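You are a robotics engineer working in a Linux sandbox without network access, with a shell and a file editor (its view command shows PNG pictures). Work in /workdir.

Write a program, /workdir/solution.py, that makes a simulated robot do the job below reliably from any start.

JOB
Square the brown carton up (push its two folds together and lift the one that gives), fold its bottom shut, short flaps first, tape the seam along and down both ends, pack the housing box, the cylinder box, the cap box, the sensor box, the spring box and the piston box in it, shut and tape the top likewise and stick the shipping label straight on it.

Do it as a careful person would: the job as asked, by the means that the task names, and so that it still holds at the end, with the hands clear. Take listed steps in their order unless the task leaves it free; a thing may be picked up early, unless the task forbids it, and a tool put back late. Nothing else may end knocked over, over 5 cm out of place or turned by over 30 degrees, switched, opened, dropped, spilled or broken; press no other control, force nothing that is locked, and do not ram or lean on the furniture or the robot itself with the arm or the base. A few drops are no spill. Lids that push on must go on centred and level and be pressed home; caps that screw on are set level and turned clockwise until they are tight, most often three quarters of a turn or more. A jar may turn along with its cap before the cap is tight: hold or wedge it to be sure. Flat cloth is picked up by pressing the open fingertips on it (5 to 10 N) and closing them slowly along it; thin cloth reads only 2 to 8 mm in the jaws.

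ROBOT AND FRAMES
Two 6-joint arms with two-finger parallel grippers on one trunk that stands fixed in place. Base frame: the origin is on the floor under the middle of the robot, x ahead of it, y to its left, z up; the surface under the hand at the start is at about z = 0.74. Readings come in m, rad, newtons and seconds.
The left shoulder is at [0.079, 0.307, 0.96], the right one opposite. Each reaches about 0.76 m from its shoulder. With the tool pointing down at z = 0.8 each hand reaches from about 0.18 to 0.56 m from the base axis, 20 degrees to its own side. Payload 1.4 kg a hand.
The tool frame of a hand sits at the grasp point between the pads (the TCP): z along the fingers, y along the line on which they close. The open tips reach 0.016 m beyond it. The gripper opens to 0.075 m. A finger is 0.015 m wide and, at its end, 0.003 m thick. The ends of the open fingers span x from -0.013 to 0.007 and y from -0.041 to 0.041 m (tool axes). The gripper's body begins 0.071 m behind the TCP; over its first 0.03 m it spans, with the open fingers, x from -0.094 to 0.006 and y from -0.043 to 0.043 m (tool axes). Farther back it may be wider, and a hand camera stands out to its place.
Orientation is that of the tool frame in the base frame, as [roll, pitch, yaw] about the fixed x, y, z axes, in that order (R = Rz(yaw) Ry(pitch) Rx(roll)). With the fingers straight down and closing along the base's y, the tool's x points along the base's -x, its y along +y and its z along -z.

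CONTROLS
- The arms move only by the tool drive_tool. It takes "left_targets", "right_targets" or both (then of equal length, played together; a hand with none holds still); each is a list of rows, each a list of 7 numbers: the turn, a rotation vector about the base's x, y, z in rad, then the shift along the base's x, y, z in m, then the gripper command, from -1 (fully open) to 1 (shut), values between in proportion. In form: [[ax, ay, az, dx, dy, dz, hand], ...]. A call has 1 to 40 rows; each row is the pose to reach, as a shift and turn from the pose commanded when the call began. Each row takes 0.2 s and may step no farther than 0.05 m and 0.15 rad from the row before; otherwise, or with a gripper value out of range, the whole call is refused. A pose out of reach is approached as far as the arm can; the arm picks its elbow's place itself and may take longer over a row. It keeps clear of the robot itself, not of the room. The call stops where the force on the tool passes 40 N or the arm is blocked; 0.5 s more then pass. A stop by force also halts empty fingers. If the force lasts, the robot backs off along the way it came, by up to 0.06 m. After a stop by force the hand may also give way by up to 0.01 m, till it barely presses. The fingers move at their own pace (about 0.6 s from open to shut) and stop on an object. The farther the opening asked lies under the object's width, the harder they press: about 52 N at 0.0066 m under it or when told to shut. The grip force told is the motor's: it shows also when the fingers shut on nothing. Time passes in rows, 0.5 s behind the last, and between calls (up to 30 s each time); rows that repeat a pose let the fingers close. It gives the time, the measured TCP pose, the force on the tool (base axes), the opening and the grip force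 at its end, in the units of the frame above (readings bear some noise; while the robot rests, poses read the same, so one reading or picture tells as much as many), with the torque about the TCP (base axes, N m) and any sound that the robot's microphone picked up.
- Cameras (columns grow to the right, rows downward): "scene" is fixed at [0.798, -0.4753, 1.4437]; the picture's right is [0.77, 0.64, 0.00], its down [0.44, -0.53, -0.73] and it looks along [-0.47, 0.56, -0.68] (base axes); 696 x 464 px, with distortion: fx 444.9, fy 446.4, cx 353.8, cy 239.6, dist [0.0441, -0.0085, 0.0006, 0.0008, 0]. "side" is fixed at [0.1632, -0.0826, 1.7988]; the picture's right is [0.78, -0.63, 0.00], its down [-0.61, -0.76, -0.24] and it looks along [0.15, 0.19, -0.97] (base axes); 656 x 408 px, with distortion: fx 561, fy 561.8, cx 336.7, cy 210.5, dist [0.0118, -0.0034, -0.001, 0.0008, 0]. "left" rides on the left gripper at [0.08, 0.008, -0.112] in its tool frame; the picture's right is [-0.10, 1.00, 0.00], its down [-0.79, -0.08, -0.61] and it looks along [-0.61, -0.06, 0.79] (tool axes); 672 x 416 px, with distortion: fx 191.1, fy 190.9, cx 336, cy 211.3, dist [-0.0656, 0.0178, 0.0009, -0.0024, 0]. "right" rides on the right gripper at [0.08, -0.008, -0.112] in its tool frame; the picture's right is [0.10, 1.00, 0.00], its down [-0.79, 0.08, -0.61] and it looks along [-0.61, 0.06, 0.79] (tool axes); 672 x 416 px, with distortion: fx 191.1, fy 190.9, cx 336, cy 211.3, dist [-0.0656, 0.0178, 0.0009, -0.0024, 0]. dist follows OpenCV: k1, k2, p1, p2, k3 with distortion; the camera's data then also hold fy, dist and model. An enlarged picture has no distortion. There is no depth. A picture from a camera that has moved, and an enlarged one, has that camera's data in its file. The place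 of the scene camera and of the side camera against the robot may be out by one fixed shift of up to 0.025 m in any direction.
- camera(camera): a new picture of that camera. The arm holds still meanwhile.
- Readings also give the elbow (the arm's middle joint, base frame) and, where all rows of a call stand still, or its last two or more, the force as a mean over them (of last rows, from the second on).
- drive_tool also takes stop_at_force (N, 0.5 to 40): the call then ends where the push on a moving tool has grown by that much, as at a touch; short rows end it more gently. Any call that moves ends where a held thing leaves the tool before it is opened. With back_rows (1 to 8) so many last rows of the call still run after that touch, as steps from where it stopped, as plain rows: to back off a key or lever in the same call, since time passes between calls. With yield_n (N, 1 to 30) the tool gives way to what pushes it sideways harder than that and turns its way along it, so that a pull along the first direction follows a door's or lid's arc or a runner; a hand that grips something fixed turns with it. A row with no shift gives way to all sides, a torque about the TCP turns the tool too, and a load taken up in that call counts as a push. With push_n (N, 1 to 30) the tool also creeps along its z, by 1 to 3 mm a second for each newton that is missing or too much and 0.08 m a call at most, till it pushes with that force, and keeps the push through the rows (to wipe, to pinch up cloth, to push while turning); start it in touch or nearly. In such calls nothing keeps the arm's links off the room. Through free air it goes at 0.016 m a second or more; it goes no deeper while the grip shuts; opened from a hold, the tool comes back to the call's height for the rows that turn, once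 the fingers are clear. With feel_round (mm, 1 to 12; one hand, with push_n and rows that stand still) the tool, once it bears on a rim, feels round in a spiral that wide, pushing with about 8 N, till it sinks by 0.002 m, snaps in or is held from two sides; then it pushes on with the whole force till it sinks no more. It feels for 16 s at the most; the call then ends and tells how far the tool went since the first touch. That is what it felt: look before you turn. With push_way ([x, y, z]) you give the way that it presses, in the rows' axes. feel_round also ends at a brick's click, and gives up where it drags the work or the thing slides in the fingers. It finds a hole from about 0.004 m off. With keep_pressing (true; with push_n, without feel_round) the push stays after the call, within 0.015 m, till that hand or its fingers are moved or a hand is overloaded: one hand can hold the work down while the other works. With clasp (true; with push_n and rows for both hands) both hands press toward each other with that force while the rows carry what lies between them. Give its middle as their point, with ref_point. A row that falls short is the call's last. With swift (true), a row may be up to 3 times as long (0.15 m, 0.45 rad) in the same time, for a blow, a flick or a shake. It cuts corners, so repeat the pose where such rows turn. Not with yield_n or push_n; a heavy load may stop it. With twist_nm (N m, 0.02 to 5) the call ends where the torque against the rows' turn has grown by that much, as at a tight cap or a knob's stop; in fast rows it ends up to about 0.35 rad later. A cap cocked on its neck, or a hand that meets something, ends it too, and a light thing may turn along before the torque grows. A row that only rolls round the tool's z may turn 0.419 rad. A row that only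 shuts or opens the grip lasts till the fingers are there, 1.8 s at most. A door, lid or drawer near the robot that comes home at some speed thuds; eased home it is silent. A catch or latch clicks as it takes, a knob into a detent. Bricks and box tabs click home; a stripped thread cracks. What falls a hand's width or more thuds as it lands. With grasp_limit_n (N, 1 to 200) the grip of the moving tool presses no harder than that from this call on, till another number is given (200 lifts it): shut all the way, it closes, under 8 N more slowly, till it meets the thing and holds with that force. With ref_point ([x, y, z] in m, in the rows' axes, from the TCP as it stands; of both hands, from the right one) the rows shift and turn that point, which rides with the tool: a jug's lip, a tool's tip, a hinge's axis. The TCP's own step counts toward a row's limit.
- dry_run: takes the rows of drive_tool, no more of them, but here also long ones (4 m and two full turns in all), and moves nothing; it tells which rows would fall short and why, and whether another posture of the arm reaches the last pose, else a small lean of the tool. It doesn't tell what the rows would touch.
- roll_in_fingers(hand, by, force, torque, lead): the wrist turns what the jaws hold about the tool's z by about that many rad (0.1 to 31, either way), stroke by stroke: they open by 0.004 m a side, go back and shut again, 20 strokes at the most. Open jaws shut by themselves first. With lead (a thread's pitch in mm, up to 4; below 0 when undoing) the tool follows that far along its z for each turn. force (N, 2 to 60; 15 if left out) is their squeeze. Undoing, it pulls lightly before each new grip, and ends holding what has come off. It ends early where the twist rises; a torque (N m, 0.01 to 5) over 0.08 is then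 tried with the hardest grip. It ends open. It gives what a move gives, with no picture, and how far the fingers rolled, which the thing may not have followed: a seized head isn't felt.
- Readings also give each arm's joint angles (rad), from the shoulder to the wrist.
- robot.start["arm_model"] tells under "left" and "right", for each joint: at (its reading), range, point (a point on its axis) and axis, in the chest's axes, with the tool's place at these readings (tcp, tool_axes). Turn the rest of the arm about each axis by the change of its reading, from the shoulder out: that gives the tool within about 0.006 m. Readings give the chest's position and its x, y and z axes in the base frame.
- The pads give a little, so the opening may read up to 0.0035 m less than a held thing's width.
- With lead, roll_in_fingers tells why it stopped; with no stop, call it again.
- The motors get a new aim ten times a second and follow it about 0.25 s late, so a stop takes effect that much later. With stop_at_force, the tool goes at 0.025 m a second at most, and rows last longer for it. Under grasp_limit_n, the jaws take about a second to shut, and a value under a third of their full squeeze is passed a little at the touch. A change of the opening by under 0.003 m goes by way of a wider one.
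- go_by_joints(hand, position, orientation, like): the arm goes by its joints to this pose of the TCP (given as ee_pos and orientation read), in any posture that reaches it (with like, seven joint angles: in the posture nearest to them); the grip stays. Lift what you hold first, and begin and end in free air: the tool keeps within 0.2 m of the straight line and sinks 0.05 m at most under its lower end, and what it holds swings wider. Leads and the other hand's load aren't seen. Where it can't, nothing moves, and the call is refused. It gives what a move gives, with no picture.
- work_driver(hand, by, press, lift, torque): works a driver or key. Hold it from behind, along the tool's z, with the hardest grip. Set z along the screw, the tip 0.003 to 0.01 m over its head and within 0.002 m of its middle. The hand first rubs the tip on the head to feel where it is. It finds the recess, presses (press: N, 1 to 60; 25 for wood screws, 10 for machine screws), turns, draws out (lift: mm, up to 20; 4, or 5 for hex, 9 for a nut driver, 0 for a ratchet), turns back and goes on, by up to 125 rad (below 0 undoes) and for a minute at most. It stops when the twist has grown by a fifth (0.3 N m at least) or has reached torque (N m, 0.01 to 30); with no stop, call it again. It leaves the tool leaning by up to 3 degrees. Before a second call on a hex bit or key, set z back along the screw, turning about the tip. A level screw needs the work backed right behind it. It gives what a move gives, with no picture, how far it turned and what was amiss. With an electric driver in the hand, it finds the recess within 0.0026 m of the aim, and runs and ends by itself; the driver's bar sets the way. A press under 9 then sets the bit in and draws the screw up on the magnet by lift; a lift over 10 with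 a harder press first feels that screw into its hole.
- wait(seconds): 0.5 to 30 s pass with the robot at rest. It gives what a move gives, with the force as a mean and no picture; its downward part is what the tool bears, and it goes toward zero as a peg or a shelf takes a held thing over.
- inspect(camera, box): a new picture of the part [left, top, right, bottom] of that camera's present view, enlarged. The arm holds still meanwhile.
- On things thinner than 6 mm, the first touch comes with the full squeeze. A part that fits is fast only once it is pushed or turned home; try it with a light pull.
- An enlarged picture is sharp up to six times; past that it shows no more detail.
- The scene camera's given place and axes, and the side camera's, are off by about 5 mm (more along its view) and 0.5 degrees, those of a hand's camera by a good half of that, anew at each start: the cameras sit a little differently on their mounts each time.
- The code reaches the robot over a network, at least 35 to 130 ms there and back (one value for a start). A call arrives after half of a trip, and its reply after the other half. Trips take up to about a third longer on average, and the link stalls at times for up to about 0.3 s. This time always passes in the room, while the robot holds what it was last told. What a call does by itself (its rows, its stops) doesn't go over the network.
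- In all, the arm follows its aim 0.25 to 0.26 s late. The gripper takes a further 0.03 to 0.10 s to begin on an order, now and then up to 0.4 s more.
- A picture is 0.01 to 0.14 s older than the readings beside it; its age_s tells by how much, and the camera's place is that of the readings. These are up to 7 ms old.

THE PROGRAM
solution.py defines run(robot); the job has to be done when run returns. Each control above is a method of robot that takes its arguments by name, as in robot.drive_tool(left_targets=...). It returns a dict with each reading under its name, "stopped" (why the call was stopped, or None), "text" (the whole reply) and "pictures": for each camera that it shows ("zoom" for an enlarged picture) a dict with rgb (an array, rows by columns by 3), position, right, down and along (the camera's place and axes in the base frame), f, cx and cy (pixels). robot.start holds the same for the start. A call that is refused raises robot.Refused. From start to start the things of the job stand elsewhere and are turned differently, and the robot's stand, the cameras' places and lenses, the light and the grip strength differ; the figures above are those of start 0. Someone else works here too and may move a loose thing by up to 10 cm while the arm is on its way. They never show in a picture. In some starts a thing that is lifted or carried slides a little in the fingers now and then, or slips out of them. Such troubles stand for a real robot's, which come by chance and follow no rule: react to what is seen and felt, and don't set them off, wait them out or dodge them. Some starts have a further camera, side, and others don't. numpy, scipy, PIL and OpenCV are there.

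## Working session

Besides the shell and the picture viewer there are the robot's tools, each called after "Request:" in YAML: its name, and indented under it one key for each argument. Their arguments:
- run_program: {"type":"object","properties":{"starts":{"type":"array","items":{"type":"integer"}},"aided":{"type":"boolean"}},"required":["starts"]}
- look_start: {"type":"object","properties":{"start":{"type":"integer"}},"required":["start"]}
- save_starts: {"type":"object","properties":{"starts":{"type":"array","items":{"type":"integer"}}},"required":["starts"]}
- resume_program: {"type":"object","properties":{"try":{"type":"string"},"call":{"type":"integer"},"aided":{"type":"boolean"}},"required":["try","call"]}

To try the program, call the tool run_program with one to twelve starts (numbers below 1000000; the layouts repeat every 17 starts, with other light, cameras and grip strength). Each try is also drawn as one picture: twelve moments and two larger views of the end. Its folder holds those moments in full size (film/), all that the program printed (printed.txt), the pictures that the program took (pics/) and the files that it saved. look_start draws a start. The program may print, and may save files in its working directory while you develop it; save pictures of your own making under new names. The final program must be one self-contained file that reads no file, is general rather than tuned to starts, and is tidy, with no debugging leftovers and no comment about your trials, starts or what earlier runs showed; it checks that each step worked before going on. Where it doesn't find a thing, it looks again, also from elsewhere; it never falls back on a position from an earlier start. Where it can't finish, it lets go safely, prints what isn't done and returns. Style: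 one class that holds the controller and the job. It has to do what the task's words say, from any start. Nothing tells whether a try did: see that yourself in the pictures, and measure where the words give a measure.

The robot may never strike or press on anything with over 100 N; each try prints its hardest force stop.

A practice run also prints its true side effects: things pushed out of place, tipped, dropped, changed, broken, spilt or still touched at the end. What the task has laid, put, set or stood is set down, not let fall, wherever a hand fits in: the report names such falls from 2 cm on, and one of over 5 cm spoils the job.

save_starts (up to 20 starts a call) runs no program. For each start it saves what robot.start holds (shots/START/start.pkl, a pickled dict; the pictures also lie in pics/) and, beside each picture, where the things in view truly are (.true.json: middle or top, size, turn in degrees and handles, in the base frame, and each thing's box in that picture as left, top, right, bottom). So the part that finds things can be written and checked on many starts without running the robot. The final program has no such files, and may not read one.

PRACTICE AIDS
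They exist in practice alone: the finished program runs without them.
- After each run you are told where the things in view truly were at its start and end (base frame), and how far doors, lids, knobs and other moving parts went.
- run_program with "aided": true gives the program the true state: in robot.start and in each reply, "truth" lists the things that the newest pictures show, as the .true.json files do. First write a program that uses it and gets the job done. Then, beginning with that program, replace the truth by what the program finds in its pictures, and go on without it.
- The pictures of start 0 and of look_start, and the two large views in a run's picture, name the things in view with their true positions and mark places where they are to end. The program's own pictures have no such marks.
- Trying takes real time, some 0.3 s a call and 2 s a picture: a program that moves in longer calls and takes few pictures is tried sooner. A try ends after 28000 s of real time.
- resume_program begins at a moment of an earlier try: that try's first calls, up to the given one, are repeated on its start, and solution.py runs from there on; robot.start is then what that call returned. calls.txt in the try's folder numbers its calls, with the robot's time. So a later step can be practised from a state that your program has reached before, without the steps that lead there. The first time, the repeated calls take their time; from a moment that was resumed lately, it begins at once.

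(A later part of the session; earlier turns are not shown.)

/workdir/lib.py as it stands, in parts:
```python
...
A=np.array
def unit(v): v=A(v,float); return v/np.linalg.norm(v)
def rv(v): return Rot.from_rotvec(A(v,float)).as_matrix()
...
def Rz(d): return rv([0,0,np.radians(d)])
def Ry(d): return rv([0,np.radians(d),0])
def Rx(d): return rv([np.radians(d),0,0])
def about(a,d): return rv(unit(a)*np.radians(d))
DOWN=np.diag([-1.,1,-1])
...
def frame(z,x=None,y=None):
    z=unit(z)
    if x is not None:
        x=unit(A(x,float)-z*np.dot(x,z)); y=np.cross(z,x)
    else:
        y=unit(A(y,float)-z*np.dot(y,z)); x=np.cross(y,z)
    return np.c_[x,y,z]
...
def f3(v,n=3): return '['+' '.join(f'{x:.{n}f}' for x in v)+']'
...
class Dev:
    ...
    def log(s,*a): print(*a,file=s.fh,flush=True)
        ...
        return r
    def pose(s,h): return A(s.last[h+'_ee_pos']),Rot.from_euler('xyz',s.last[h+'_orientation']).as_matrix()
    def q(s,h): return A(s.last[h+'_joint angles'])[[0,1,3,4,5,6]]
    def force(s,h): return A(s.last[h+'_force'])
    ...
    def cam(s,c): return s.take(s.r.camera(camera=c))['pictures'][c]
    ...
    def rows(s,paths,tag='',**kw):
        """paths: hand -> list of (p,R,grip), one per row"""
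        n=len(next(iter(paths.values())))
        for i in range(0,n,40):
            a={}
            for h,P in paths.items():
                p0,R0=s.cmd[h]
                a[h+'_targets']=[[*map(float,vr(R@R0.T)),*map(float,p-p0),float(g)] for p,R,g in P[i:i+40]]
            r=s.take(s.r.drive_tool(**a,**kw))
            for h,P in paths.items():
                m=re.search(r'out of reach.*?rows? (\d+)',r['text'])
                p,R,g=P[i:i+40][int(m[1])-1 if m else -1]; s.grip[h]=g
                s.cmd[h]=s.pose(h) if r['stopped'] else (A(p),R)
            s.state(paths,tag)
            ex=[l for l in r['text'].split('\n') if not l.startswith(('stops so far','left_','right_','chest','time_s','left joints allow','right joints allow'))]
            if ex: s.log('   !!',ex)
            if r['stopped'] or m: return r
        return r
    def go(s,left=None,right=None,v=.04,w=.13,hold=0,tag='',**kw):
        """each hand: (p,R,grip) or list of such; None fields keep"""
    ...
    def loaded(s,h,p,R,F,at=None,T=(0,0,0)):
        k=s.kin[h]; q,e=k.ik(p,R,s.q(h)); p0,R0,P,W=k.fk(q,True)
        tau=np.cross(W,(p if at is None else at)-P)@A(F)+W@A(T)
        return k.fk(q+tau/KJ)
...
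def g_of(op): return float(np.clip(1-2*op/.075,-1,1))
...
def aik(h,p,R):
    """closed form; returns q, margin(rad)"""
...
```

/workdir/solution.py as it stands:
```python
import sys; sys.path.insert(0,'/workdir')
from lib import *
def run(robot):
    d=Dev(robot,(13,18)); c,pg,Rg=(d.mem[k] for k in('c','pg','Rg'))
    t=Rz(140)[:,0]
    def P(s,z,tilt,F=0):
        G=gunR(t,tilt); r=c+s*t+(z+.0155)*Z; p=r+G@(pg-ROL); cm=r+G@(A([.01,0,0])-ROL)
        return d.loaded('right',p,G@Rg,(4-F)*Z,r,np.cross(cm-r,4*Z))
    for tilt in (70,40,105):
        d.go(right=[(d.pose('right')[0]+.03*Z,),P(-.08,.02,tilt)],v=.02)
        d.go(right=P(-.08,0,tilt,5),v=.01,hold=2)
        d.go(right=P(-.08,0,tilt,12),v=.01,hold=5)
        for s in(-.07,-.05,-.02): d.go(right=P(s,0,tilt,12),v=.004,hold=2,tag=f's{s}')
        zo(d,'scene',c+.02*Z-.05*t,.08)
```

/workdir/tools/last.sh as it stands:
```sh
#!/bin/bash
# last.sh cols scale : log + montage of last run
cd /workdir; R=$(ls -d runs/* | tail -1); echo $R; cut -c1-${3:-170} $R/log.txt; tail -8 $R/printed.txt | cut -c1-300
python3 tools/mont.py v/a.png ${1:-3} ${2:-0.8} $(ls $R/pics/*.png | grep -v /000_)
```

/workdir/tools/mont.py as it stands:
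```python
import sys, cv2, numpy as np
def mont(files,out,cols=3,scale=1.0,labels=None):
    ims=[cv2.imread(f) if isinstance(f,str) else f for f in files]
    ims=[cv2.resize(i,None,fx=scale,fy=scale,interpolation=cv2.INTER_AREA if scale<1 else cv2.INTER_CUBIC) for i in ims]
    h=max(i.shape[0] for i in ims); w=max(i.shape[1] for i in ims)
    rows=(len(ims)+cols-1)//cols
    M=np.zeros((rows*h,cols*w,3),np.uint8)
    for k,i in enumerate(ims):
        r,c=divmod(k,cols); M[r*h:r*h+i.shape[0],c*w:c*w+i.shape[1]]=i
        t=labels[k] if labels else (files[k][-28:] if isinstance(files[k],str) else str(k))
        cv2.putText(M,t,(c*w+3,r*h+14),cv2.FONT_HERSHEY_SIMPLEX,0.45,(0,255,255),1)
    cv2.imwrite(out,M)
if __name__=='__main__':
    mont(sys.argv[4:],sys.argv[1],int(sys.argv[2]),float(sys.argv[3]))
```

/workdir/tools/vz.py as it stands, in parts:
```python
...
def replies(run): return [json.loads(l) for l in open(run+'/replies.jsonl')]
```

View /workdir/v/a.png

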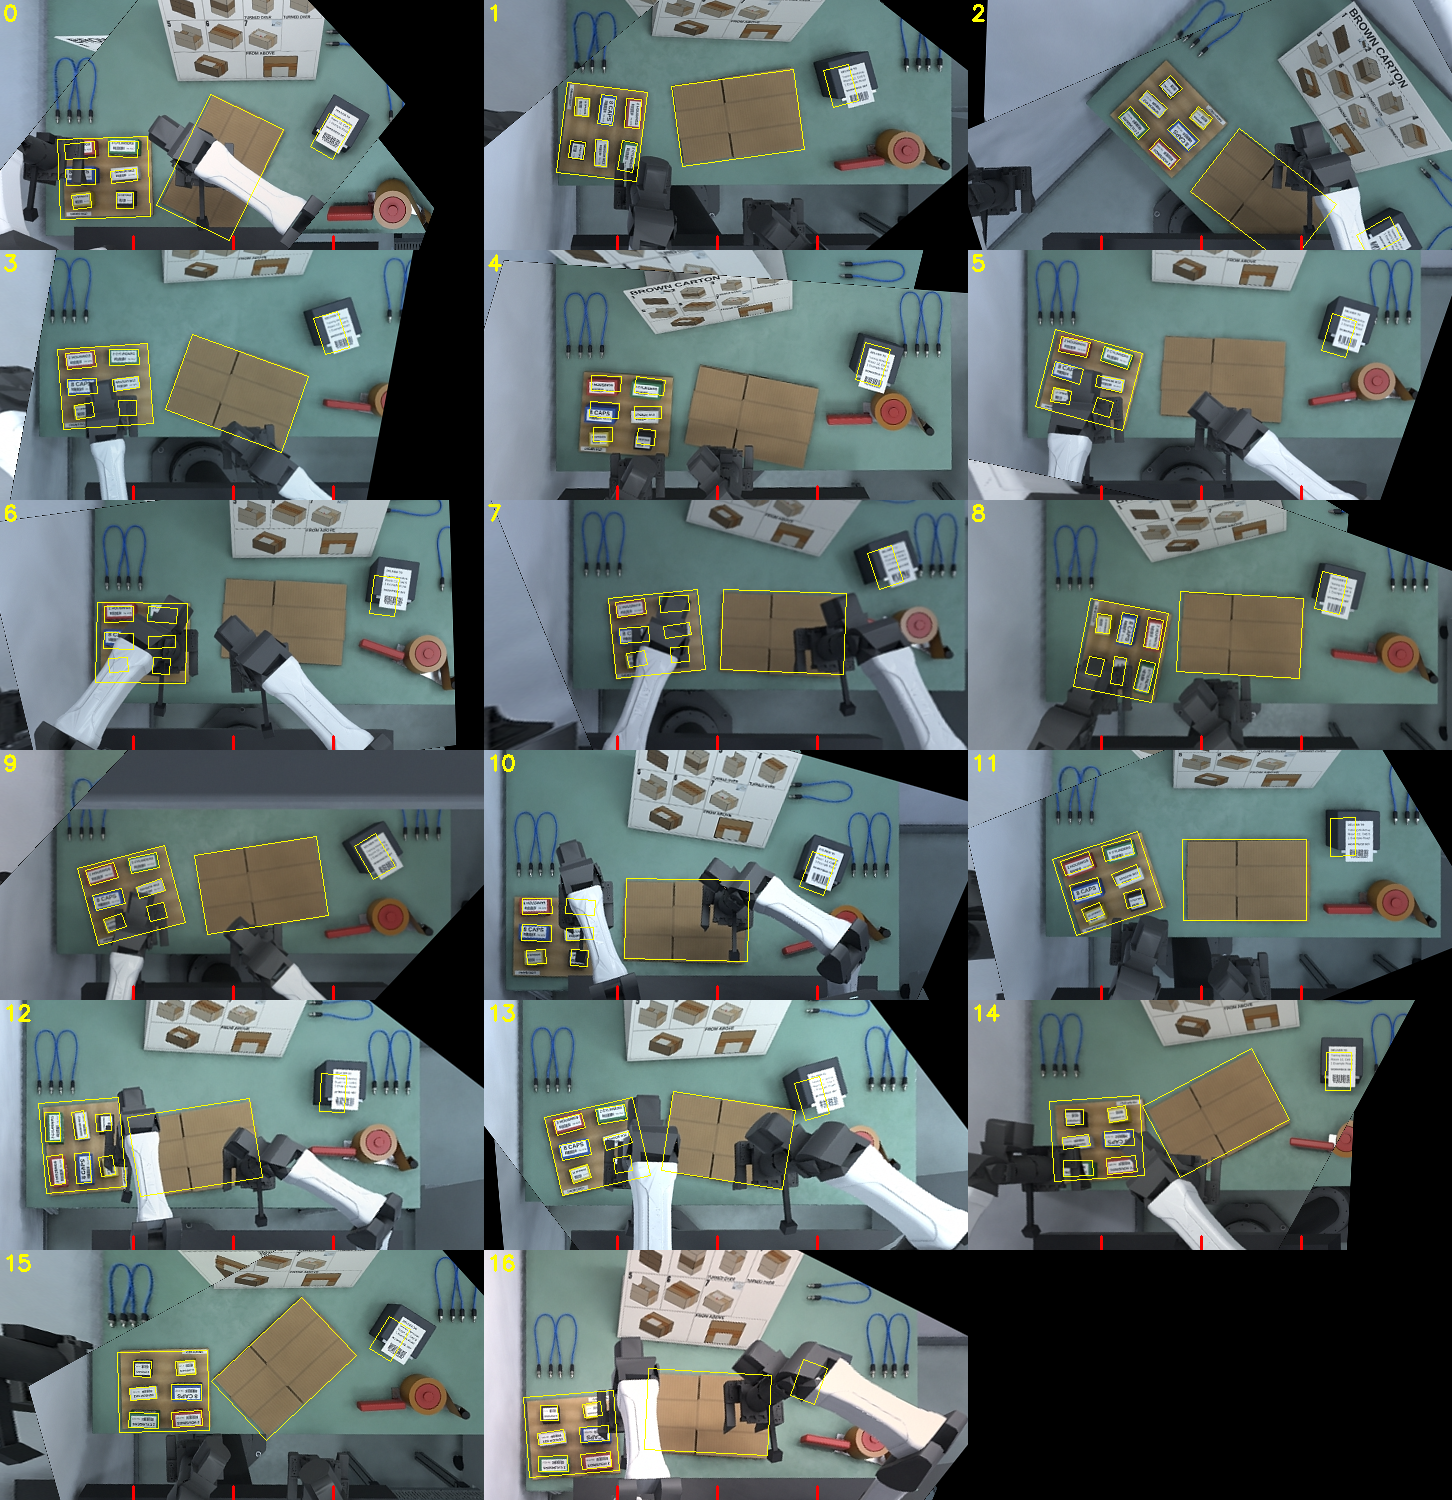

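```bash
cd /workdir; tail -12 runs/012_start10/log.txt | cut -c1-220; cat runs/012_start10/solution.py; python3 -c "
import json
for l in open('runs/012_start10/replies.jsonl'):
    r=json.loads(l)
for t in r['truth']:
    if 'carton' in t['name']: print(t)
"; cat runs/009_start10/solution.py
```

```text
#36 145 R[348 180 866] e[5 7 27] F[-2 -3 4] carton[344 198 742]y-92t0
#37 155 R[353 200 864] e[10 15 47] F[-3 -7 8] carton[349 218 742]y-92t0 lw=135 cylinder[379 415 765]y-93t0 housing[381 541 763]y-89t0 piston[226 414 763]y-93t0 spring[228 544 762]y-87t0
#38 
#39 rel140 R[344 182 867] e[2 12 12] F[3 4 0] carton[337 201 742]y-93t0 kw=45.1
#40 rel125 R[342 148 891] e[0 6 4] F[2 2 2] carton[337 198 742]y-93t0 kw=59.8 lw=120 rw=120
#41 rel110 R[342 108 907] e[1 2 -3] F[2 2 0] kw=76.3 lw=104 rw=104
#42 rel100 R[342 82 918] e[2 2 -3] F[3 2 0] kw=90.7 lw=89.3 rw=89.3
#43 rel90 R[341 54 924] e[1 3 -2] F[5 5 0] kw=91.6 lw=88.4 rw=88.4
#44 rel80 R[340 23 924] e[1 2 -2] F[3 3 -1] ltf=1.2
#45 rel70 R[338 -8 919] e[0 2 -2] F[1 0 0] lbf=0.6
#46  R[339 -58 945] e[1 1 -1] F[2 1 -1] 
#48 
import sys; sys.path.insert(0,'/workdir')
from lib import *
def run(robot):
    d=Dev(robot,(9,28))
    tip=A([0,0,.016])
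    u=Rz(d.truth['brown carton']['yaw'])[:,0]; v=np.cross(Z,u)
    pl,RL=d.pose('left'); pr,RR=d.pose('right')
    B=A(d.truth['brown carton']['centre'])+.112*u; B[2]=.743
    def P(t,r=.15): t=np.radians(t); return B+r*(np.sin(t)*Z+np.cos(t)*u)-RR@tip
    for t in (85,95,105): d.go(right=(P(t,.147)-.008*u,RR),v=.01,tag=f'{t}')
    d.go(left=[(pl+.02*Z-.03*u,RL),(pl+.2*Z-.15*u,RL)])
    for t in (115,125,135,145,155): d.go(right=(P(t,.145)-.003*u,RR),v=.01,tag=f'{t}')
    d.cam('scene');d.carton()
    for t in (140,125,110,100,90,80,70): d.go(right=(P(t,.15+(155-t)*.0003),RR),v=.01,tag=f'rel{t}')
    d.go(right=(P(60,.22),RR),v=.01)
    d.wait(10)
    d.cam('scene');d.carton()
{'name': 'brown carton', 'centre': [0.337, 0.198, 0.742], 'size': [0.22, 0.091, 0.004], 'yaw': -93.0, 'tilt': 0, 'foot_top_z': [0.74, 0.743]}
{'name': 'brown carton inside', 'top': [0.297, 0.2, 0.818], 'size': [0.208, 0.138], 'yaw': -93.0}
{'name': 'brown carton left wall', 'centre': [0.343, 0.308, 0.819], 'moves': 'turns', 'axis': [-1.0, 0.05, 0.0], 'pivot': [0.342, 0.304, 0.894], 'now': 88.4, 'shut_open': [90.0, 0.0]}
{'name': 'brown carton left top flap', 'centre': [0.422, 0.303, 0.819], 'handles': [[0.452, 0.301, 0.819]], 'moves': 'turns', 'axis': [0.0, 0.03, -1.0], 'pivot': [0.384, 0.306, 0.819], 'now': 1.2, 'shut_open': [90.0, 0.0]}
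{'name': 'brown carton right wall', 'centre': [0.331, 0.085, 0.819], 'moves': 'turns', 'axis': [-1.0, 0.05, 0.0], 'pivot': [0.331, 0.089, 0.743], 'now': 88.4, 'shut_open': [90.0, 0.0]}
{'name': 'brown carton left bottom flap', 'centre': [0.263, 0.312, 0.819], 'handles': [[0.233, 0.312, 0.843]], 'moves': 'turns', 'axis': [0.0, -0.03, 1.0], 'pivot': [0.301, 0.31, 0.819], 'now': 0.6, 'shut_open': [90.0, 0.0]}
{'name': 'brown carton right top flap', 'centre': [0.411, 0.081, 0.818], 'handles': [[0.441, 0.079, 0.818]], 'moves': 'turns', 'axis': [0.0, -0.03, 1.0], 'pivot': [0.373, 0.083, 0.818], 'now': -0.0, 'shut_open': [90.0, 0.0]}
{'name': 'brown carton right bottom flap', 'centre': [0.251, 0.089, 0.818], 'handles': [[0.221, 0.091, 0.794]], 'moves': 'turns', 'axis': [0.0, 0.03, -1.0], 'pivot': [0.289, 0.087, 0.818], 'now': -0.0, 'shut_open': [90.0, 0.0]}
import sys; sys.path.insert(0,'/workdir')
from lib import *
def run(robot):
    d=Dev(robot,(8,15))
    tip=A([0,0,.016])
    u=Rz(d.truth['brown carton']['yaw'])[:,0]
    pl,RL=d.pose('left'); pr,RR=d.pose('right')
    for t,F in ((2,12),(4,12),(6,12),(9,12),(12,12),(15,12),(20,12),(25,10),(30,8),(40,6),(50,5),(60,4),(70,3),(80,3),(90,3)):
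        t=np.radians(t); p=pr+.15*(np.sin(t)*Z+(np.cos(t)-1)*u)
        r=d.go(left=d.loaded('left',pl,RL,F*u-6*Z,pl+RL@tip),right=d.loaded('right',p,RR,-F*u,p+RR@tip),v=.01,tag=f't{np.degrees(t):.0f}')
        if r['stopped'] or np.degrees(t)-d.truth['brown carton left wall']['now']>25: break
    d.cam('scene');d.carton()
```

```bash
cd /workdir; cat >> lib.py <<'E'

CP={'':(0,.0767,0),'left wall':(-.1117,0,0),'right wall':(.1117,0,0),'back wall':(0,-.0767,0)}
for _s,_p in(('left',(-.1117,0,.042)),('right',(.1117,0,.042)),('front',(0,.0767,.0455)),('back',(0,-.0767,.0455))):
    CP[_s+' top flap']=_p; CP[_s+' bottom flap']=(_p[0],_p[1],-_p[2])
def cframe(d):
    """centre, [u v w] of the erected carton from fresh truth"""
    a=[];b=[]
    for k,p in CP.items():
        n=('brown carton '+k).strip()
        if n in d.fresh: a.append(p); b.append(d.truth[n]['pivot' if 'flap' in k else 'centre'])
    a=A(a);b=A(b); R=Rot.align_vectors(b-b.mean(0),a-a.mean(0))[0].as_matrix()
    c=b.mean(0)-R@a.mean(0); d.log('  cframe',len(a),f3(c*1e3,0),'u',f3(R[:,0],2),'w',f3(R[:,2],2))
    return c,R
def claspR(n,m,al):
    al=np.radians(al); return frame(np.cos(al)*n+np.sin(al)*m,x=np.sin(al)*n-np.cos(al)*m)
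def clasp(d,c,n,m,al=52,gap=0,F=0,op=.03):
    """n: from right hand to left hand"""
    o={}
    for h,s in(('right',1),('left',-1)):
        R=claspR(s*n,m,al); at=c-s*n*(.1135+gap)
        o[h]=(*d.loaded(h,at-R@A([.007,0,.016]),R,F*s*n,at),g_of(op))
    return o
def seq(L): return {h:[x[h] for x in L] for h in L[0]}
E
cat > solution.py <<'E'
import sys; sys.path.insert(0,'/workdir')
from lib import *
def run(robot):
    d=Dev(robot,(12,48)); d.cam('scene')
    c,C=cframe(d); n=-C[:,0]
    d.go(**seq([clasp(d,c+.12*Z,n,-Z,gap=.03),clasp(d,c,n,-Z,gap=.02)]),v=.03)
    d.go(**clasp(d,c,n,-Z,F=8),v=.01,hold=2,tag='clasp')
    c1=A([.40,.03,c[2]])
    d.go(**seq([clasp(d,c+.03*Z,n,-Z,F=8),clasp(d,c1+.03*Z,Y,-Z,F=8)]),v=.02,tag='carry'); d.cam('scene'); cframe(d)
    d.go(**seq([clasp(d,c1,Y,-Z,F=8),clasp(d,c1,Y,-Z,gap=.015)]),v=.01,tag='down')
    c,C=cframe(d); n=-C[:,0]; m=lambda t,n=Y:about(n,t)@np.cross(n,Z)
    d.go(**clasp(d,c,n,m(35,n),gap=.015),v=.02)
    d.go(**clasp(d,c,n,m(35,n),F=8),v=.01,hold=2,tag='clasp'); d.cam('scene')
    c2=A([.38,.03,.8605])
    d.go(**seq([clasp(d,c+.08*Z,n,m(35,n),F=8)]+[clasp(d,c2+.04*Z,Y,m(t),F=8) for t in(45,55,65,80)]),v=.02,w=.1,tag='roll'); cframe(d)
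    d.go(**seq([clasp(d,c2+(.01+(125-t)*.001)*Z,Y,m(t),F=8) for t in(95,105,115,125)]),v=.02,w=.1,tag='roll'); d.cam('scene'); cframe(d)
    d.go(**seq([clasp(d,c2,Y,m(125),F=8),clasp(d,c2,Y,m(125),gap=.015)]),v=.01,tag='down'); d.cam('scene'); cframe(d)
E
```

```text
(no output)
```

Request:
resume_program:
  try: "012_start10"
  call: 48
  aided: true

```text
start 10: the program ran to its end; ended at 89 s after 14 calls; force stops 0; side effects: pk carton left bottom is still touched; picture: runs/015_start10/film.png
truly, at the start (base frame, m): brown carton middle [0.342, 0.166, 0.742], turned -91.0 degrees; housing box middle [0.381, 0.54, 0.763], turned -89.0 degrees; brown carton inside top [0.303, 0.167, 0.818], turned -91.0 degrees; cylinder box middle [0.379, 0.41, 0.765], turned -94.0 degrees; cap box middle [0.301, 0.542, 0.766], turned -92.0 degrees; sensor box middle [0.299, 0.412, 0.761], turned -88.0 degrees; spring box middle [0.228, 0.543, 0.762], turned -87.0 degrees; piston box middle [0.226, 0.413, 0.763], turned -93.0 degrees; shipping label middle [0.48, -0.303, 0.815], turned -110.0 degrees; brown carton back bottom flap middle [0.255, 0.018, 0.751], turned to 0.0 degrees (shut 90.0, open 0.0); brown carton back wall middle [0.339, 0.016, 0.751], turned to 178.0 degrees (shut 90.0, open 0.0); brown carton front bottom flap middle [0.259, 0.168, 0.742], turned to 0.1 degrees (shut 90.0, open 0.0); brown carton back top flap middle [0.423, 0.014, 0.751], turned to 0.0 degrees (shut 90.0, open 0.0); brown carton left bottom flap middle [0.263, 0.203, 0.748], turned to 0.0 degrees (shut 90.0, open 0.0); brown carton left wall middle [0.343, 0.201, 0.748], turned to 2.0 degrees (shut 90.0, open 0.0); brown carton front top flap middle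 [0.426, 0.164, 0.742], turned to 0.1 degrees (shut 90.0, open 0.0)
truly, at the end (base frame, m): brown carton middle [0.391, 0.09, 0.869], turned -127.0 degrees; housing box middle [0.381, 0.541, 0.763], turned -89.0 degrees; brown carton inside top [0.453, 0.049, 0.914], turned -127.0 degrees; cylinder box middle [0.379, 0.415, 0.765], turned -93.0 degrees; cap box middle [0.301, 0.542, 0.766], turned -92.0 degrees; sensor box middle [0.299, 0.412, 0.761], turned -88.0 degrees; spring box middle [0.228, 0.544, 0.762], turned -87.0 degrees; piston box middle [0.226, 0.414, 0.763], turned -93.0 degrees; shipping label middle [0.48, -0.303, 0.815], turned -110.0 degrees; brown carton right wall middle [0.389, -0.042, 0.883], turned to 93.2 degrees (shut 90.0, open 0.0); brown carton right top flap middle [0.389, -0.05, 0.804], turned to -0.0 degrees (shut 90.0, open 0.0); brown carton front bottom flap middle [0.391, 0.099, 0.953], turned to 0.1 degrees (shut 90.0, open 0.0); brown carton front top flap middle [0.392, 0.081, 0.786], turned to 1.3 degrees (shut 90.0, open 0.0); brown carton left wall middle [0.522, 0.138, 0.865], turned to 93.2 degrees (shut 90.0, open 0.0); brown carton right bottom flap middle [0.389, -0.033, 0.963], turned to 0.0 degrees (shut 90.0, open 0.0); brown carton left bottom flap middle [0.522, 0.146, 0.944], turned to -0.7 degrees (shut 90.0, open 0.0)
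truly, parts that move: brown carton back bottom flap turns from 90 (shut) to 0 (open) degrees: 0 at the start, 0 to 0.5 on the way, 0.5 at the end; brown carton back wall turns from 90 (shut) to 0 (open) degrees: 178 at the start, 45 to 178 on the way, 91.3 at the end; brown carton front bottom flap turns from 90 (shut) to 0 (open) degrees: 0.1 at the start, 0.1 to 0.1 on the way, 0.1 at the end; brown carton back top flap turns from 90 (shut) to 0 (open) degrees: 0 at the start, 0 to 0.1 on the way, 0.1 at the end; brown carton left bottom flap turns from 90 (shut) to 0 (open) degrees: 0 at the start, -0.7 to 0.6 on the way, -0.7 at the end; brown carton left wall turns from 90 (shut) to 0 (open) degrees: 2 at the start, 2 to 127.8 on the way, 93.2 at the end; brown carton front top flap turns from 90 (shut) to 0 (open) degrees: 0.1 at the start, 0.1 to 1.3 on the way, 1.3 at the end; brown carton right wall turns from 90 (shut) to 0 (open) degrees: 73.3 at the start, 73.3 to 135 on the way, 93.2 at the end
```

```bash
cd /workdir; tools/last.sh 3 0.7 230
```

```text
runs/015_start10
  cframe 7 [337 197 819] u [-0.05 -1.00 -0.00] w [1.00 -0.05 0.00]
#50  L[343 336 813] e[-1 -9 -14] F[-1 1 2] R[314 44 825] e[1 0 2] F[1 -1 1] 
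#51 clasp L[334 302 816] e[0 -1 -24] F[0 3 -2] R[314 77 836] e[-3 -13 -15] F[-1 -3 -1] carton[332 173 777]y-95t13 kw=53.6 lw=126 rw=126
#52 carry L[393 134 849] e[-2 -4 -21] F[1 2 -2] R[395 -81 870] e[0 -3 -3] F[-4 -1 0] carton[410 5 797]y-101t20 kw=52.2 lw=128 rw=128
  cframe 8 [433 38 861] u [-0.16 -0.99 -0.07] w [0.95 -0.13 -0.29]
#54 down L[398 165 811] e[-2 -9 -16] F[0 0 0] R[400 -112 830] e[0 2 3] F[0 1 -2] carton[423 -1 742]y-91t0 lw=103 rw=103
  cframe 8 [423 12 817] u [-0.02 -1.00 0.03] w [1.00 -0.02 -0.01]
#55  L[419 146 804] e[0 -9 -14] F[2 4 1] R[414 -130 827] e[0 2 2] F[1 0 5] carton[424 -1 742]y-91t0 kw=91.3 lw=88.7 rw=88.7
#56 clasp L[408 120 806] e[5 0 -21] F[-2 2 -5] R[404 -106 828] e[3 -11 -7] F[-3 -4 1] carton[425 -5 772]y-98t15 lw=121 rw=121
#58 roll L[370 129 905] e[-2 -11 -16] F[-4 -2 0] R[371 -79 924] e[-2 0 0] F[-6 0 0] carton[387 80 861]y-130t90 ftf=1.3 lw=96.8 rw=96.8
  cframe 8 [450 36 861] u [-0.62 -0.78 0.00] w [-0.01 0.00 -1.00]
#59 roll L[385 129 872] e[-2 -11 -16] F[-4 -2 0] R[386 -79 889] e[-1 0 0] F[4 0 -2] 
  cframe 8 [450 36 861] u [-0.62 -0.78 0.00] w [-0.01 0.00 -1.00]
#61 down L[388 160 863] e[4 -14 -5] F[-4 -1 4] R[384 -114 867] e[-1 0 0] F[4 1 -1] carton[391 90 869]y-127t86 lbf=0.7 lw=93.2 rw=93.2
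  cframe 8 [454 47 874] u [-0.59 -0.81 0.09] w [-0.00 -0.11 -0.99]
```

View /workdir/v/a.png

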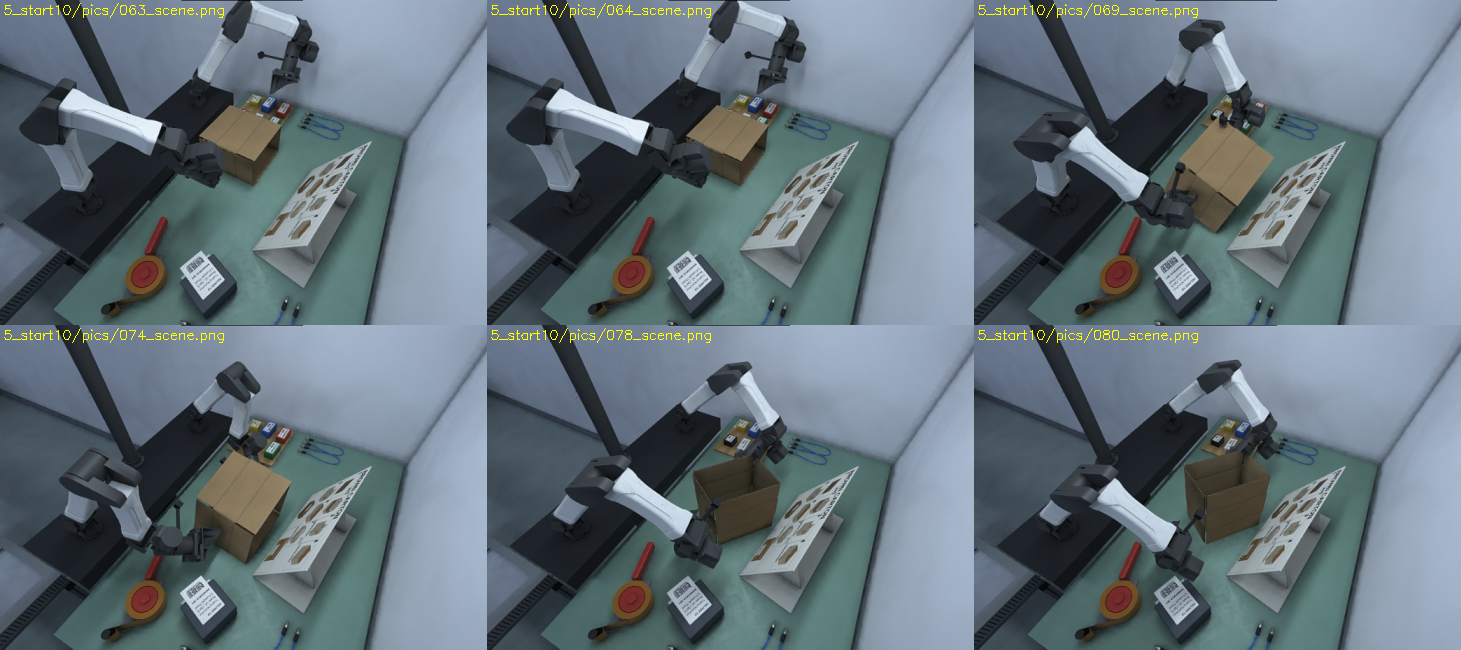

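```bash
cd /workdir
cat > solution.py <<'E'
import sys; sys.path.insert(0,'/workdir')
from lib import *
def run(robot):
    d=Dev(robot,(12,48)); d.cmd['left']=d.pose('left'); d.cam('scene')
    c,C=cframe(d)
    # slide the tube by pressing on its top
    d.go(right=[(A([.33,-.06,1.0]),DOWN,-1),(c+.15*Z,DOWN),(c+.10*Z,DOWN)],v=.03)
    d.go(right=(c+.091*Z,DOWN),v=.005,hold=2)
    c1=A([.43,.08,c[2]])
    d.go(right=(c1+.091*Z,Rz(35)@DOWN),v=.01,w=.05)
    d.go(right=(c1+.16*Z,),v=.02); d.cam('scene')
    c,C=cframe(d); u=unit(C[:,0]*[1,1,0]); w=np.cross(Z,u)
    R=frame(about(-u,30)@w,x=u)
    E=c-.1205*w+.0767*Z
    print(aik('right',E,R))
    d.go(right=[(E-.06*w+.08*Z,R,g_of(.05)),(E-.04*w,R),(E+.0*w,R)],v=.02)
    d.cam('scene')
    H=c-.0455*w+.0767*Z
    p=H-.068*R[:,2]
    d.go(right=[(E+.01*Z+.005*w,R,g_of(.02)),(p,R,g_of(.015)),(p,R,1)],v=.01,hold=3,tag='pinch')
    d.cam('scene'); cframe(d)
    piv=c+.1205*w-.0767*Z
    L=[]
    for t in range(10,91,10):
        Q=about(-u,t); Rt=about(-u,t*2/3)@R
        L.append((piv-.04*w*t/90+Q@(H-piv)-.068*Rt[:,2]+.004*Z,Rt))
    for i in (0,3,6): d.go(right=L[i:i+3],v=.02,tag='roll'); cframe(d)
    d.cam('scene')
    d.go(right=[(L[-1][0]-.004*Z,),(None,None,g_of(.04))],hold=3); d.go(right=(L[-1][0]+.06*Z,)); d.cam('scene'); cframe(d)
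E
```

```text
(no output)
```

Request:
resume_program:
  try: "012_start10"
  call: 48
  aided: true

```text
start 10: the program ran to its end; ended at 81 s after 17 calls; force stops 0; side effects: none; picture: runs/016_start10/film.png
truly, at the start (base frame, m): brown carton middle [0.342, 0.166, 0.742], turned -91.0 degrees; housing box middle [0.381, 0.54, 0.763], turned -89.0 degrees; brown carton inside top [0.303, 0.167, 0.818], turned -91.0 degrees; cylinder box middle [0.379, 0.41, 0.765], turned -94.0 degrees; cap box middle [0.301, 0.542, 0.766], turned -92.0 degrees; sensor box middle [0.299, 0.412, 0.761], turned -88.0 degrees; spring box middle [0.228, 0.543, 0.762], turned -87.0 degrees; piston box middle [0.226, 0.413, 0.763], turned -93.0 degrees; shipping label middle [0.48, -0.303, 0.815], turned -110.0 degrees; brown carton back bottom flap middle [0.255, 0.018, 0.751], turned to 0.0 degrees (shut 90.0, open 0.0); brown carton back wall middle [0.339, 0.016, 0.751], turned to 178.0 degrees (shut 90.0, open 0.0); brown carton front bottom flap middle [0.259, 0.168, 0.742], turned to 0.1 degrees (shut 90.0, open 0.0); brown carton back top flap middle [0.423, 0.014, 0.751], turned to 0.0 degrees (shut 90.0, open 0.0); brown carton left bottom flap middle [0.263, 0.203, 0.748], turned to 0.0 degrees (shut 90.0, open 0.0); brown carton left wall middle [0.343, 0.201, 0.748], turned to 2.0 degrees (shut 90.0, open 0.0); brown carton front top flap middle [0.426, 0.164, 0.742], turned to 0.1 degrees (shut 90.0, open 0.0)
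truly, at the end (base frame, m): brown carton middle [0.337, 0.198, 0.742], turned -93.0 degrees; housing box middle [0.381, 0.541, 0.763], turned -89.0 degrees; brown carton inside top [0.297, 0.2, 0.818], turned -93.0 degrees; cylinder box middle [0.379, 0.415, 0.765], turned -93.0 degrees; cap box middle [0.301, 0.542, 0.766], turned -92.0 degrees; sensor box middle [0.299, 0.412, 0.761], turned -88.0 degrees; spring box middle [0.228, 0.544, 0.762], turned -87.0 degrees; piston box middle [0.226, 0.414, 0.763], turned -93.0 degrees; shipping label middle [0.48, -0.303, 0.815], turned -110.0 degrees; brown carton back wall middle [0.337, 0.194, 0.895], turned to 91.6 degrees (shut 90.0, open 0.0); brown carton back bottom flap middle [0.253, 0.199, 0.895], turned to 0.1 degrees (shut 90.0, open 0.0); brown carton right wall middle [0.331, 0.085, 0.819], turned to 88.4 degrees (shut 90.0, open 0.0); brown carton right bottom flap middle [0.251, 0.089, 0.818], turned to -0.0 degrees (shut 90.0, open 0.0); brown carton back top flap middle [0.42, 0.19, 0.895], turned to 0.1 degrees (shut 90.0, open 0.0); brown carton left wall middle [0.343, 0.308, 0.819], turned to 88.4 degrees (shut 90.0, open 0.0); brown carton right top flap middle [0.411, 0.081, 0.818], turned to -0.0 degrees (shut 90.0, open 0.0)
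truly, parts that move: brown carton back bottom flap turns from 90 (shut) to 0 (open) degrees: 0 at the start, 0 to 0.1 on the way, 0.1 at the end; brown carton back wall turns from 90 (shut) to 0 (open) degrees: 178 at the start, 91.6 to 178 on the way, 91.6 at the end; brown carton front bottom flap turns from 90 (shut) to 0 (open) degrees: 0.1 at the start, 0.1 to 0.1 on the way, 0.1 at the end; brown carton back top flap turns from 90 (shut) to 0 (open) degrees: 0 at the start, 0 to 0.1 on the way, 0.1 at the end; brown carton left bottom flap turns from 90 (shut) to 0 (open) degrees: 0 at the start, 0 to 0.6 on the way, 0.6 at the end; brown carton left wall turns from 90 (shut) to 0 (open) degrees: 2 at the start, 2 to 88.4 on the way, 88.4 at the end; brown carton front top flap turns from 90 (shut) to 0 (open) degrees: 0.1 at the start, 0.1 to 0.1 on the way, 0.1 at the end; brown carton left top flap turns from 90 (shut) to 0 (open) degrees: 1.2 at the start, 1.2 to 1.2 on the way, 1.2 at the end
(array([1.54373637, 1.40054729, 0.24017101, 1.54385741, 2.61746005,
       0.04963765]), np.float64(-0.23331494657130225))
```

```bash
cd /workdir; tools/last.sh 3 0.7 230; tail -5 runs/016*/calls.txt | cut -c1-100
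```

```text
runs/016_start10
  cframe 7 [337 197 819] u [-0.05 -1.00 -0.00] w [1.00 -0.05 0.00]
#50  R[330 -43 997] e[0 -11 0] F[-3 -3 -2] 
   !! ['right hand out of reach, approached as far as the arm can: row 6 (row 6: joint 4 at its end (1 is at the shoulder); short by 0.01 m and 0.0 rad)']
#51  R[330 3 978] e[-2 -17 1] F[-2 -3 -1] kw=91.6
   !! ['right hand out of reach, approached as far as the arm can: row 11 (row 11: joint 4 at its end (1 is at the shoulder); short by 0.006 m and 0.0 rad)']
#52  R[336 8 972] e[-10 -21 4] F[-7 -7 -4] 
   !! ['right hand out of reach, approached as far as the arm can: row 2 (row 2: joint 4 at its end (1 is at the shoulder); short by 0.01 m and 0.052 rad)']
#53  R[339 9 971] e[-24 -29 2] F[-1 0 0] 
   !! ['right hand out of reach, approached as far as the arm can: row 1 (row 1: joint 4 at its end (1 is at the shoulder); short by 0.017 m and 0.0 rad)']
  cframe 8 [337 196 819] u [-0.05 -1.00 -0.01] w [1.00 -0.05 -0.00]
#55  R[316 27 970] e[-18 -36 0] F[-2 -4 -1] 
   !! ['right hand out of reach, approached as far as the arm can: row 2 (row 2: joint 4 at its end (1 is at the shoulder); short by 0.01 m and 0.07 rad)']
#57 pinch R[258 96 936] e[-14 -43 1] F[-1 -4 0] 
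   !! ['right hand out of reach, approached as far as the arm can: row 11 (row 11: joint 4 at its end (1 is at the shoulder); short by 0.006 m and 0.035 rad)']
  cframe 8 [337 196 819] u [-0.05 -1.00 -0.01] w [1.00 -0.05 0.00]
#59 roll R[257 101 938] e[-13 -50 -3] F[-1 -4 0] 
   !! ['right hand out of reach, approached as far as the arm can: row 1 (row 1: joint 4 at its end (1 is at the shoulder); short by 0.009 m and 0.052 rad)']
  cframe 8 [337 196 819] u [-0.05 -1.00 -0.01] w [1.00 -0.05 -0.00]
#60 roll R[263 103 941] e[-19 -54 -11] F[1 10 2] 
   !! ['right hand out of reach, approached as far as the arm can: row 1 (row 1: joint 4 at its end (1 is at the shoulder); short by 0.008 m and 0.017 rad)']
  cframe 8 [337 196 819] u [-0.05 -1.00 -0.01] w [1.00 -0.05 -0.00]
#61 roll R[274 103 947] e[-27 -56 -11] F[0 -2 0] 
   !! ['right hand out of reach, approached as far as the arm can: row 1 (row 1: joint 4 at its end (1 is at the shoulder); short by 0.009 m and 0.017 rad)']
  cframe 8 [337 196 819] u [-0.05 -1.00 -0.01] w [1.00 -0.05 -0.00]
#63  R[294 103 947] e[-45 -60 -13] F[-3 -10 -3] 
   !! ['right hand out of reach, approached as far as the arm can: row 1 (row 1: joint 4 at its end (1 is at the shoulder); short by 0.02 m and 0.0 rad)']
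#64  R[304 104 950] e[-69 -63 -21] F[-2 -4 -1] 
   !! ['right hand out of reach, approached as far as the arm can: row 1 (row 1: joint 4 at its end (1 is at the shoulder); short by 0.024 m and 0.0 rad)']
  cframe 8 [337 196 819] u [-0.05 -1.00 -0.01] w [1.00 -0.05 0.00]
(array([1.54373637, 1.40054729, 0.24017101, 1.54385741, 2.61746005,
       0.04963765]), np.float64(-0.23331494657130225))
61 78.8 s drive_tool
62 78.9 s camera
63 79.7 s drive_tool
64 80.5 s drive_tool
65 80.5 s camera
```

View /workdir/v/a.png

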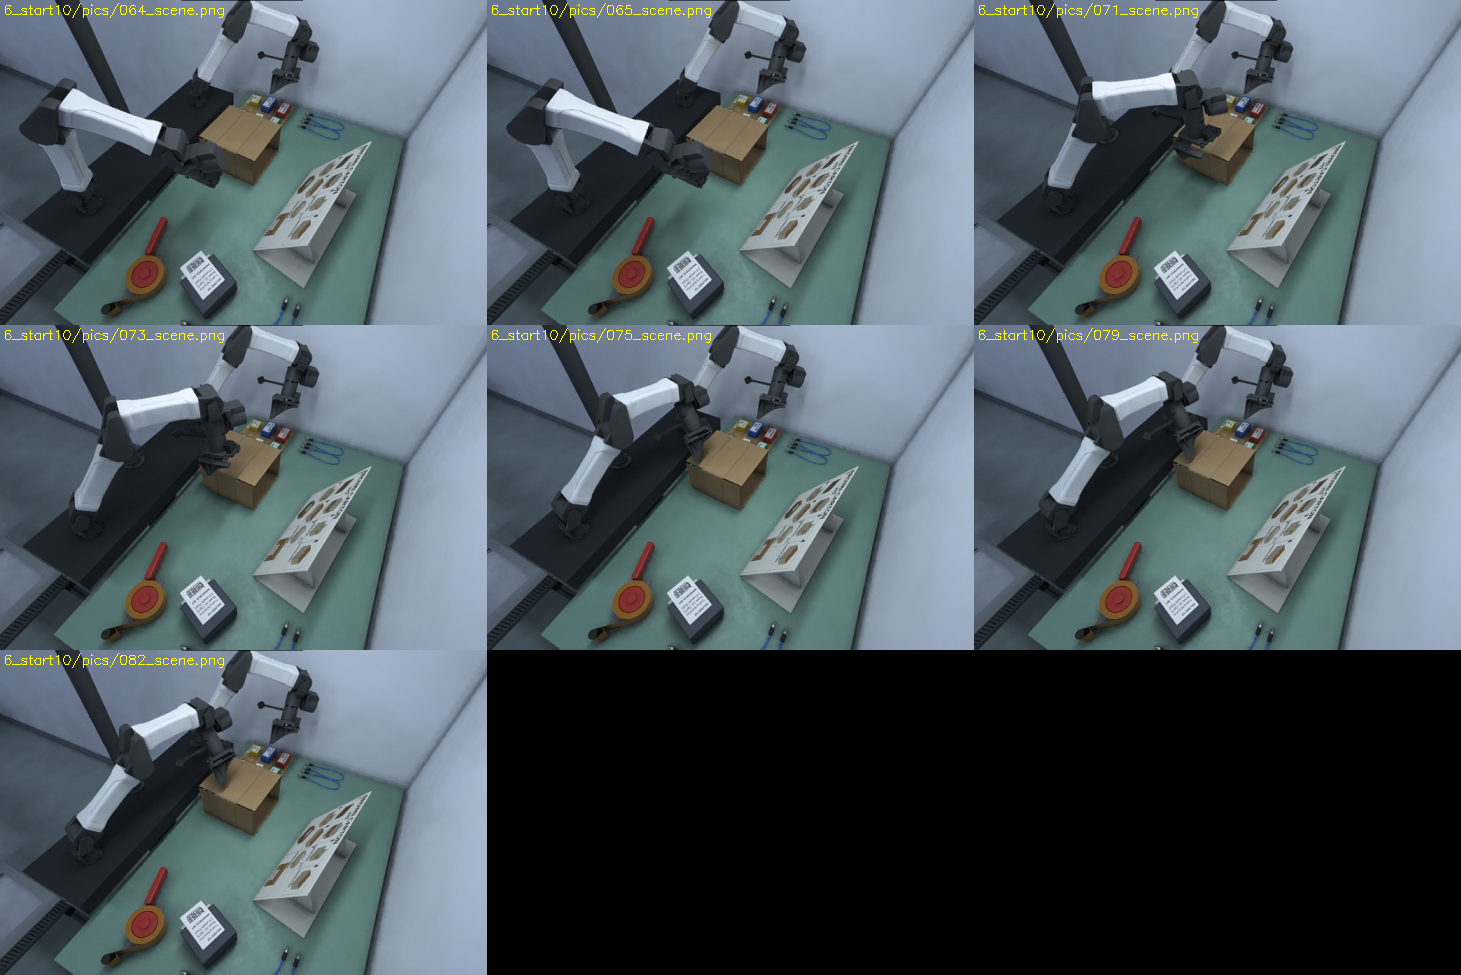

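```bash
cd /workdir; cat > tools/mock.py <<'E'
"""dry-runs solution.py for reach: python3 tools/mock.py RUN CALL"""
import sys,glob,os; sys.path.insert(0,'/workdir')
import lib; from lib import *
lib.MOCK=True
class M:
    Refused=Exception
    def __init__(s,run,call):
        R=[json.loads(l) for l in open(glob.glob(f'/workdir/runs/{run:03d}_*/replies.jsonl')[0])]
        s.st={}
        for r in R:
            if r['n']<=call: s.st.update(r)
        s.st['text']=''; s.st['stopped']=None; s.st['pictures']={}
        s.start=dict(s.st); s.st['pictures']={k:{} for k in('scene','side','left','right','zoom')}; s.n=call
    def pose(s,h): return A(s.st[h+'_ee_pos']),Rot.from_euler('xyz',s.st[h+'_orientation']).as_matrix()
    def put(s,h,p,R):
        q,m=aik(h,p,R); s.st[h+'_ee_pos']=list(p); s.st[h+'_orientation']=list(Rot.from_matrix(R).as_euler('xyz')); s.st[h+'_joint angles']=list(np.insert(q,2,0)); return m,q
    def drive_tool(s,**k):
        s.n+=1
        for h in('left','right'):
            if h+'_targets' in k:
                p,R=s.pose(h); L=[s.put(h,p+r[3:6],rv(r[:3])@R) for r in k[h+'_targets']]; i=int(np.argmin([l[0] for l in L]))
                if L[i][0]<.08: print(f'#{s.n} {h} row {i+1}/{len(L)} margin {np.degrees(L[i][0]):.0f}',f3(np.degrees(L[i][1]),0))
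        return s.st
    def go_by_joints(s,hand,position,orientation,like=None):
        s.n+=1; m,q=s.put(hand,A(position),Rot.from_euler('xyz',orientation).as_matrix())
        if m<.08: print(f'#{s.n} joints margin {np.degrees(m):.0f}')
        return s.st
    def camera(s,**k): s.n+=1; return s.st
    inspect=wait=camera
import solution
os.makedirs('/tmp/mock',exist_ok=True); os.chdir('/tmp/mock')
solution.run(M(int(sys.argv[1]),int(sys.argv[2]))); print('mock done')
E
python3 - <<'E'
s=open('lib.py').read()
s=s.replace('''def cframe(d):
    """centre, [u v w] of the erected carton from fresh truth"""
''','''MOCK=False
def cframe(d,ex=None):
    """centre, [u v w] of the erected carton from fresh truth"""
    if MOCK and ex is not None: return A(ex[0]),ex[1]
''').replace("            if r['stopped'] or m: return r\n","            if m: raise RuntimeError('short')\n            if r['stopped']: return r\n")
open('lib.py','w').write(s)
from lib import *
for z in(.76,.84,.91,.98,1.05):
    o=f'{z}:'
    for pit in(120,105,90,75,60,45,30,15,0):
        ok=[r for r in np.arange(.1,.8,.01) if aik('right',A([.06+r,-.3,z]),Ry(pit-90)@DOWN)[1]>.05]
        o+=f' {pit}:{ok[0]:.2f}-{ok[-1]:.2f}' if ok else f' {pit}:-'
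    print(o)
E
```

```text
0.76: 120:0.10-0.34 105:0.10-0.42 90:0.10-0.48 75:0.13-0.54 60:0.20-0.61 45:0.26-0.66 30:0.33-0.71 15:0.47-0.74 0:0.60-0.74
0.84: 120:0.10-0.30 105:0.10-0.39 90:0.10-0.47 75:0.10-0.53 60:0.10-0.59 45:0.22-0.66 30:0.30-0.71 15:0.38-0.75 0:0.55-0.76
0.91: 120:0.10-0.23 105:0.10-0.34 90:0.10-0.44 75:0.10-0.51 60:0.10-0.57 45:0.12-0.64 30:0.19-0.70 15:0.33-0.74 0:0.47-0.77
0.98: 120:- 105:- 90:0.10-0.36 75:0.10-0.47 60:0.10-0.54 45:0.10-0.61 30:0.15-0.68 15:0.21-0.73 0:0.34-0.76
1.05: 120:- 105:- 90:- 75:0.15-0.39 60:0.10-0.49 45:0.10-0.57 30:0.13-0.65 15:0.17-0.71 0:0.23-0.75
```

```bash
cd /workdir; tail -2 runs/015*/calls.txt; cat >> lib.py <<'E'
def reach(h,p,R,t0=0,mg=.12):
    ax=np.cross(A(p)-[.06,.3 if h=='left' else -.3,0],Z)
    for t in range(t0,70,2):
        Q=about(ax,t)@R
        if aik(h,A(p),Q)[1]>mg: break
    return A(p),Q
TIP=A([0,0,.016])
def tipat(p,R): return A(p)-R@TIP,R
E
cat > solution.py <<'E'
import sys; sys.path.insert(0,'/workdir')
from lib import *
def run(robot):
    d=Dev(robot,(15,62)); d.cmd['left']=d.pose('left')
    pl=d.pose('left')[0]; pr=d.pose('right')[0]
    d.go(left=[(pl+[-.03,.05,0],),(A([.3,.3,.98]),DOWN,1)],right=[(pr+[-.02,-.04,0],),(*reach('right',[.33,-.15,1.03],DOWN),g_of(.04))],v=.02)
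    d.cam('scene'); c,C=cframe(d,([.45,.04,.86],Rz(233)@Rx(180))); u=unit(C[:,0]*[1,1,0])
    a0=np.degrees(np.arctan2(u[1],u[0]))%360
    def G(c,a,z): u=Rz(a)[:,0]; return reach('right',A([*c[:2],z])+.1117*u,frame(-Z,y=-u) if 0 else frame(-Z,y=u))
    def G(c,a,z): u=Rz(a)[:,0]; return reach('right',A([*c[:2],z])+.1117*u,frame(-Z,y=-u))
    d.go(right=[G(c,a0,1.02),G(c,a0,.965),(None,None,1)],v=.02,hold=3,tag='pinch')
    c1=A([.38,.04,0])
    d.go(right=[G(c+(c1-c)*k,a0+(310-a0)*k,.972) for k in(0,.25,.5,.75,1)],v=.02,w=.08)
    d.go(right=[G(c1,310,.965),(None,None,g_of(.04))],hold=3); d.go(right=[G(c1,310,1.03),(A([.3,-.25,.98]),DOWN,1)])
    d.cam('scene'); c,C=cframe(d,([.38,.04,.86],Rz(310)@Rx(180))); u=unit(C[:,0]*[1,1,0])
    H=c-.11*u+.042*Z
    R=frame(u*np.sin(.45)-Z*np.cos(.45),x=-u)
    def P(t,r=.06): t=np.radians(t); return tipat(H+r*(np.sin(t)*u+np.cos(t)*Z)+.008*(np.sin(t)*Z-np.cos(t)*u),R)
    d.go(left=P(-25))
    for tm in(30,60,90,115,135):
        d.go(left=[P(t) for t in range(tm//3,tm+1,10)]+[P(tm)],hold=2,v=.02,tag=f'to{tm}')
        d.go(left=[P(t) for t in range(tm,tm//3-15,-10)],hold=2,v=.02,tag='back')
    d.cam('scene'); cframe(d,(c,C))
E
python3 tools/mock.py 15 62
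```

```text
61 89.2 s drive_tool
62 89.3 s camera
#63 left row 9/19 margin 3 [-5 35 90 85 73 51]
#63 right row 12/19 margin 2 [14 28 81 86 75 54]
mock done
```

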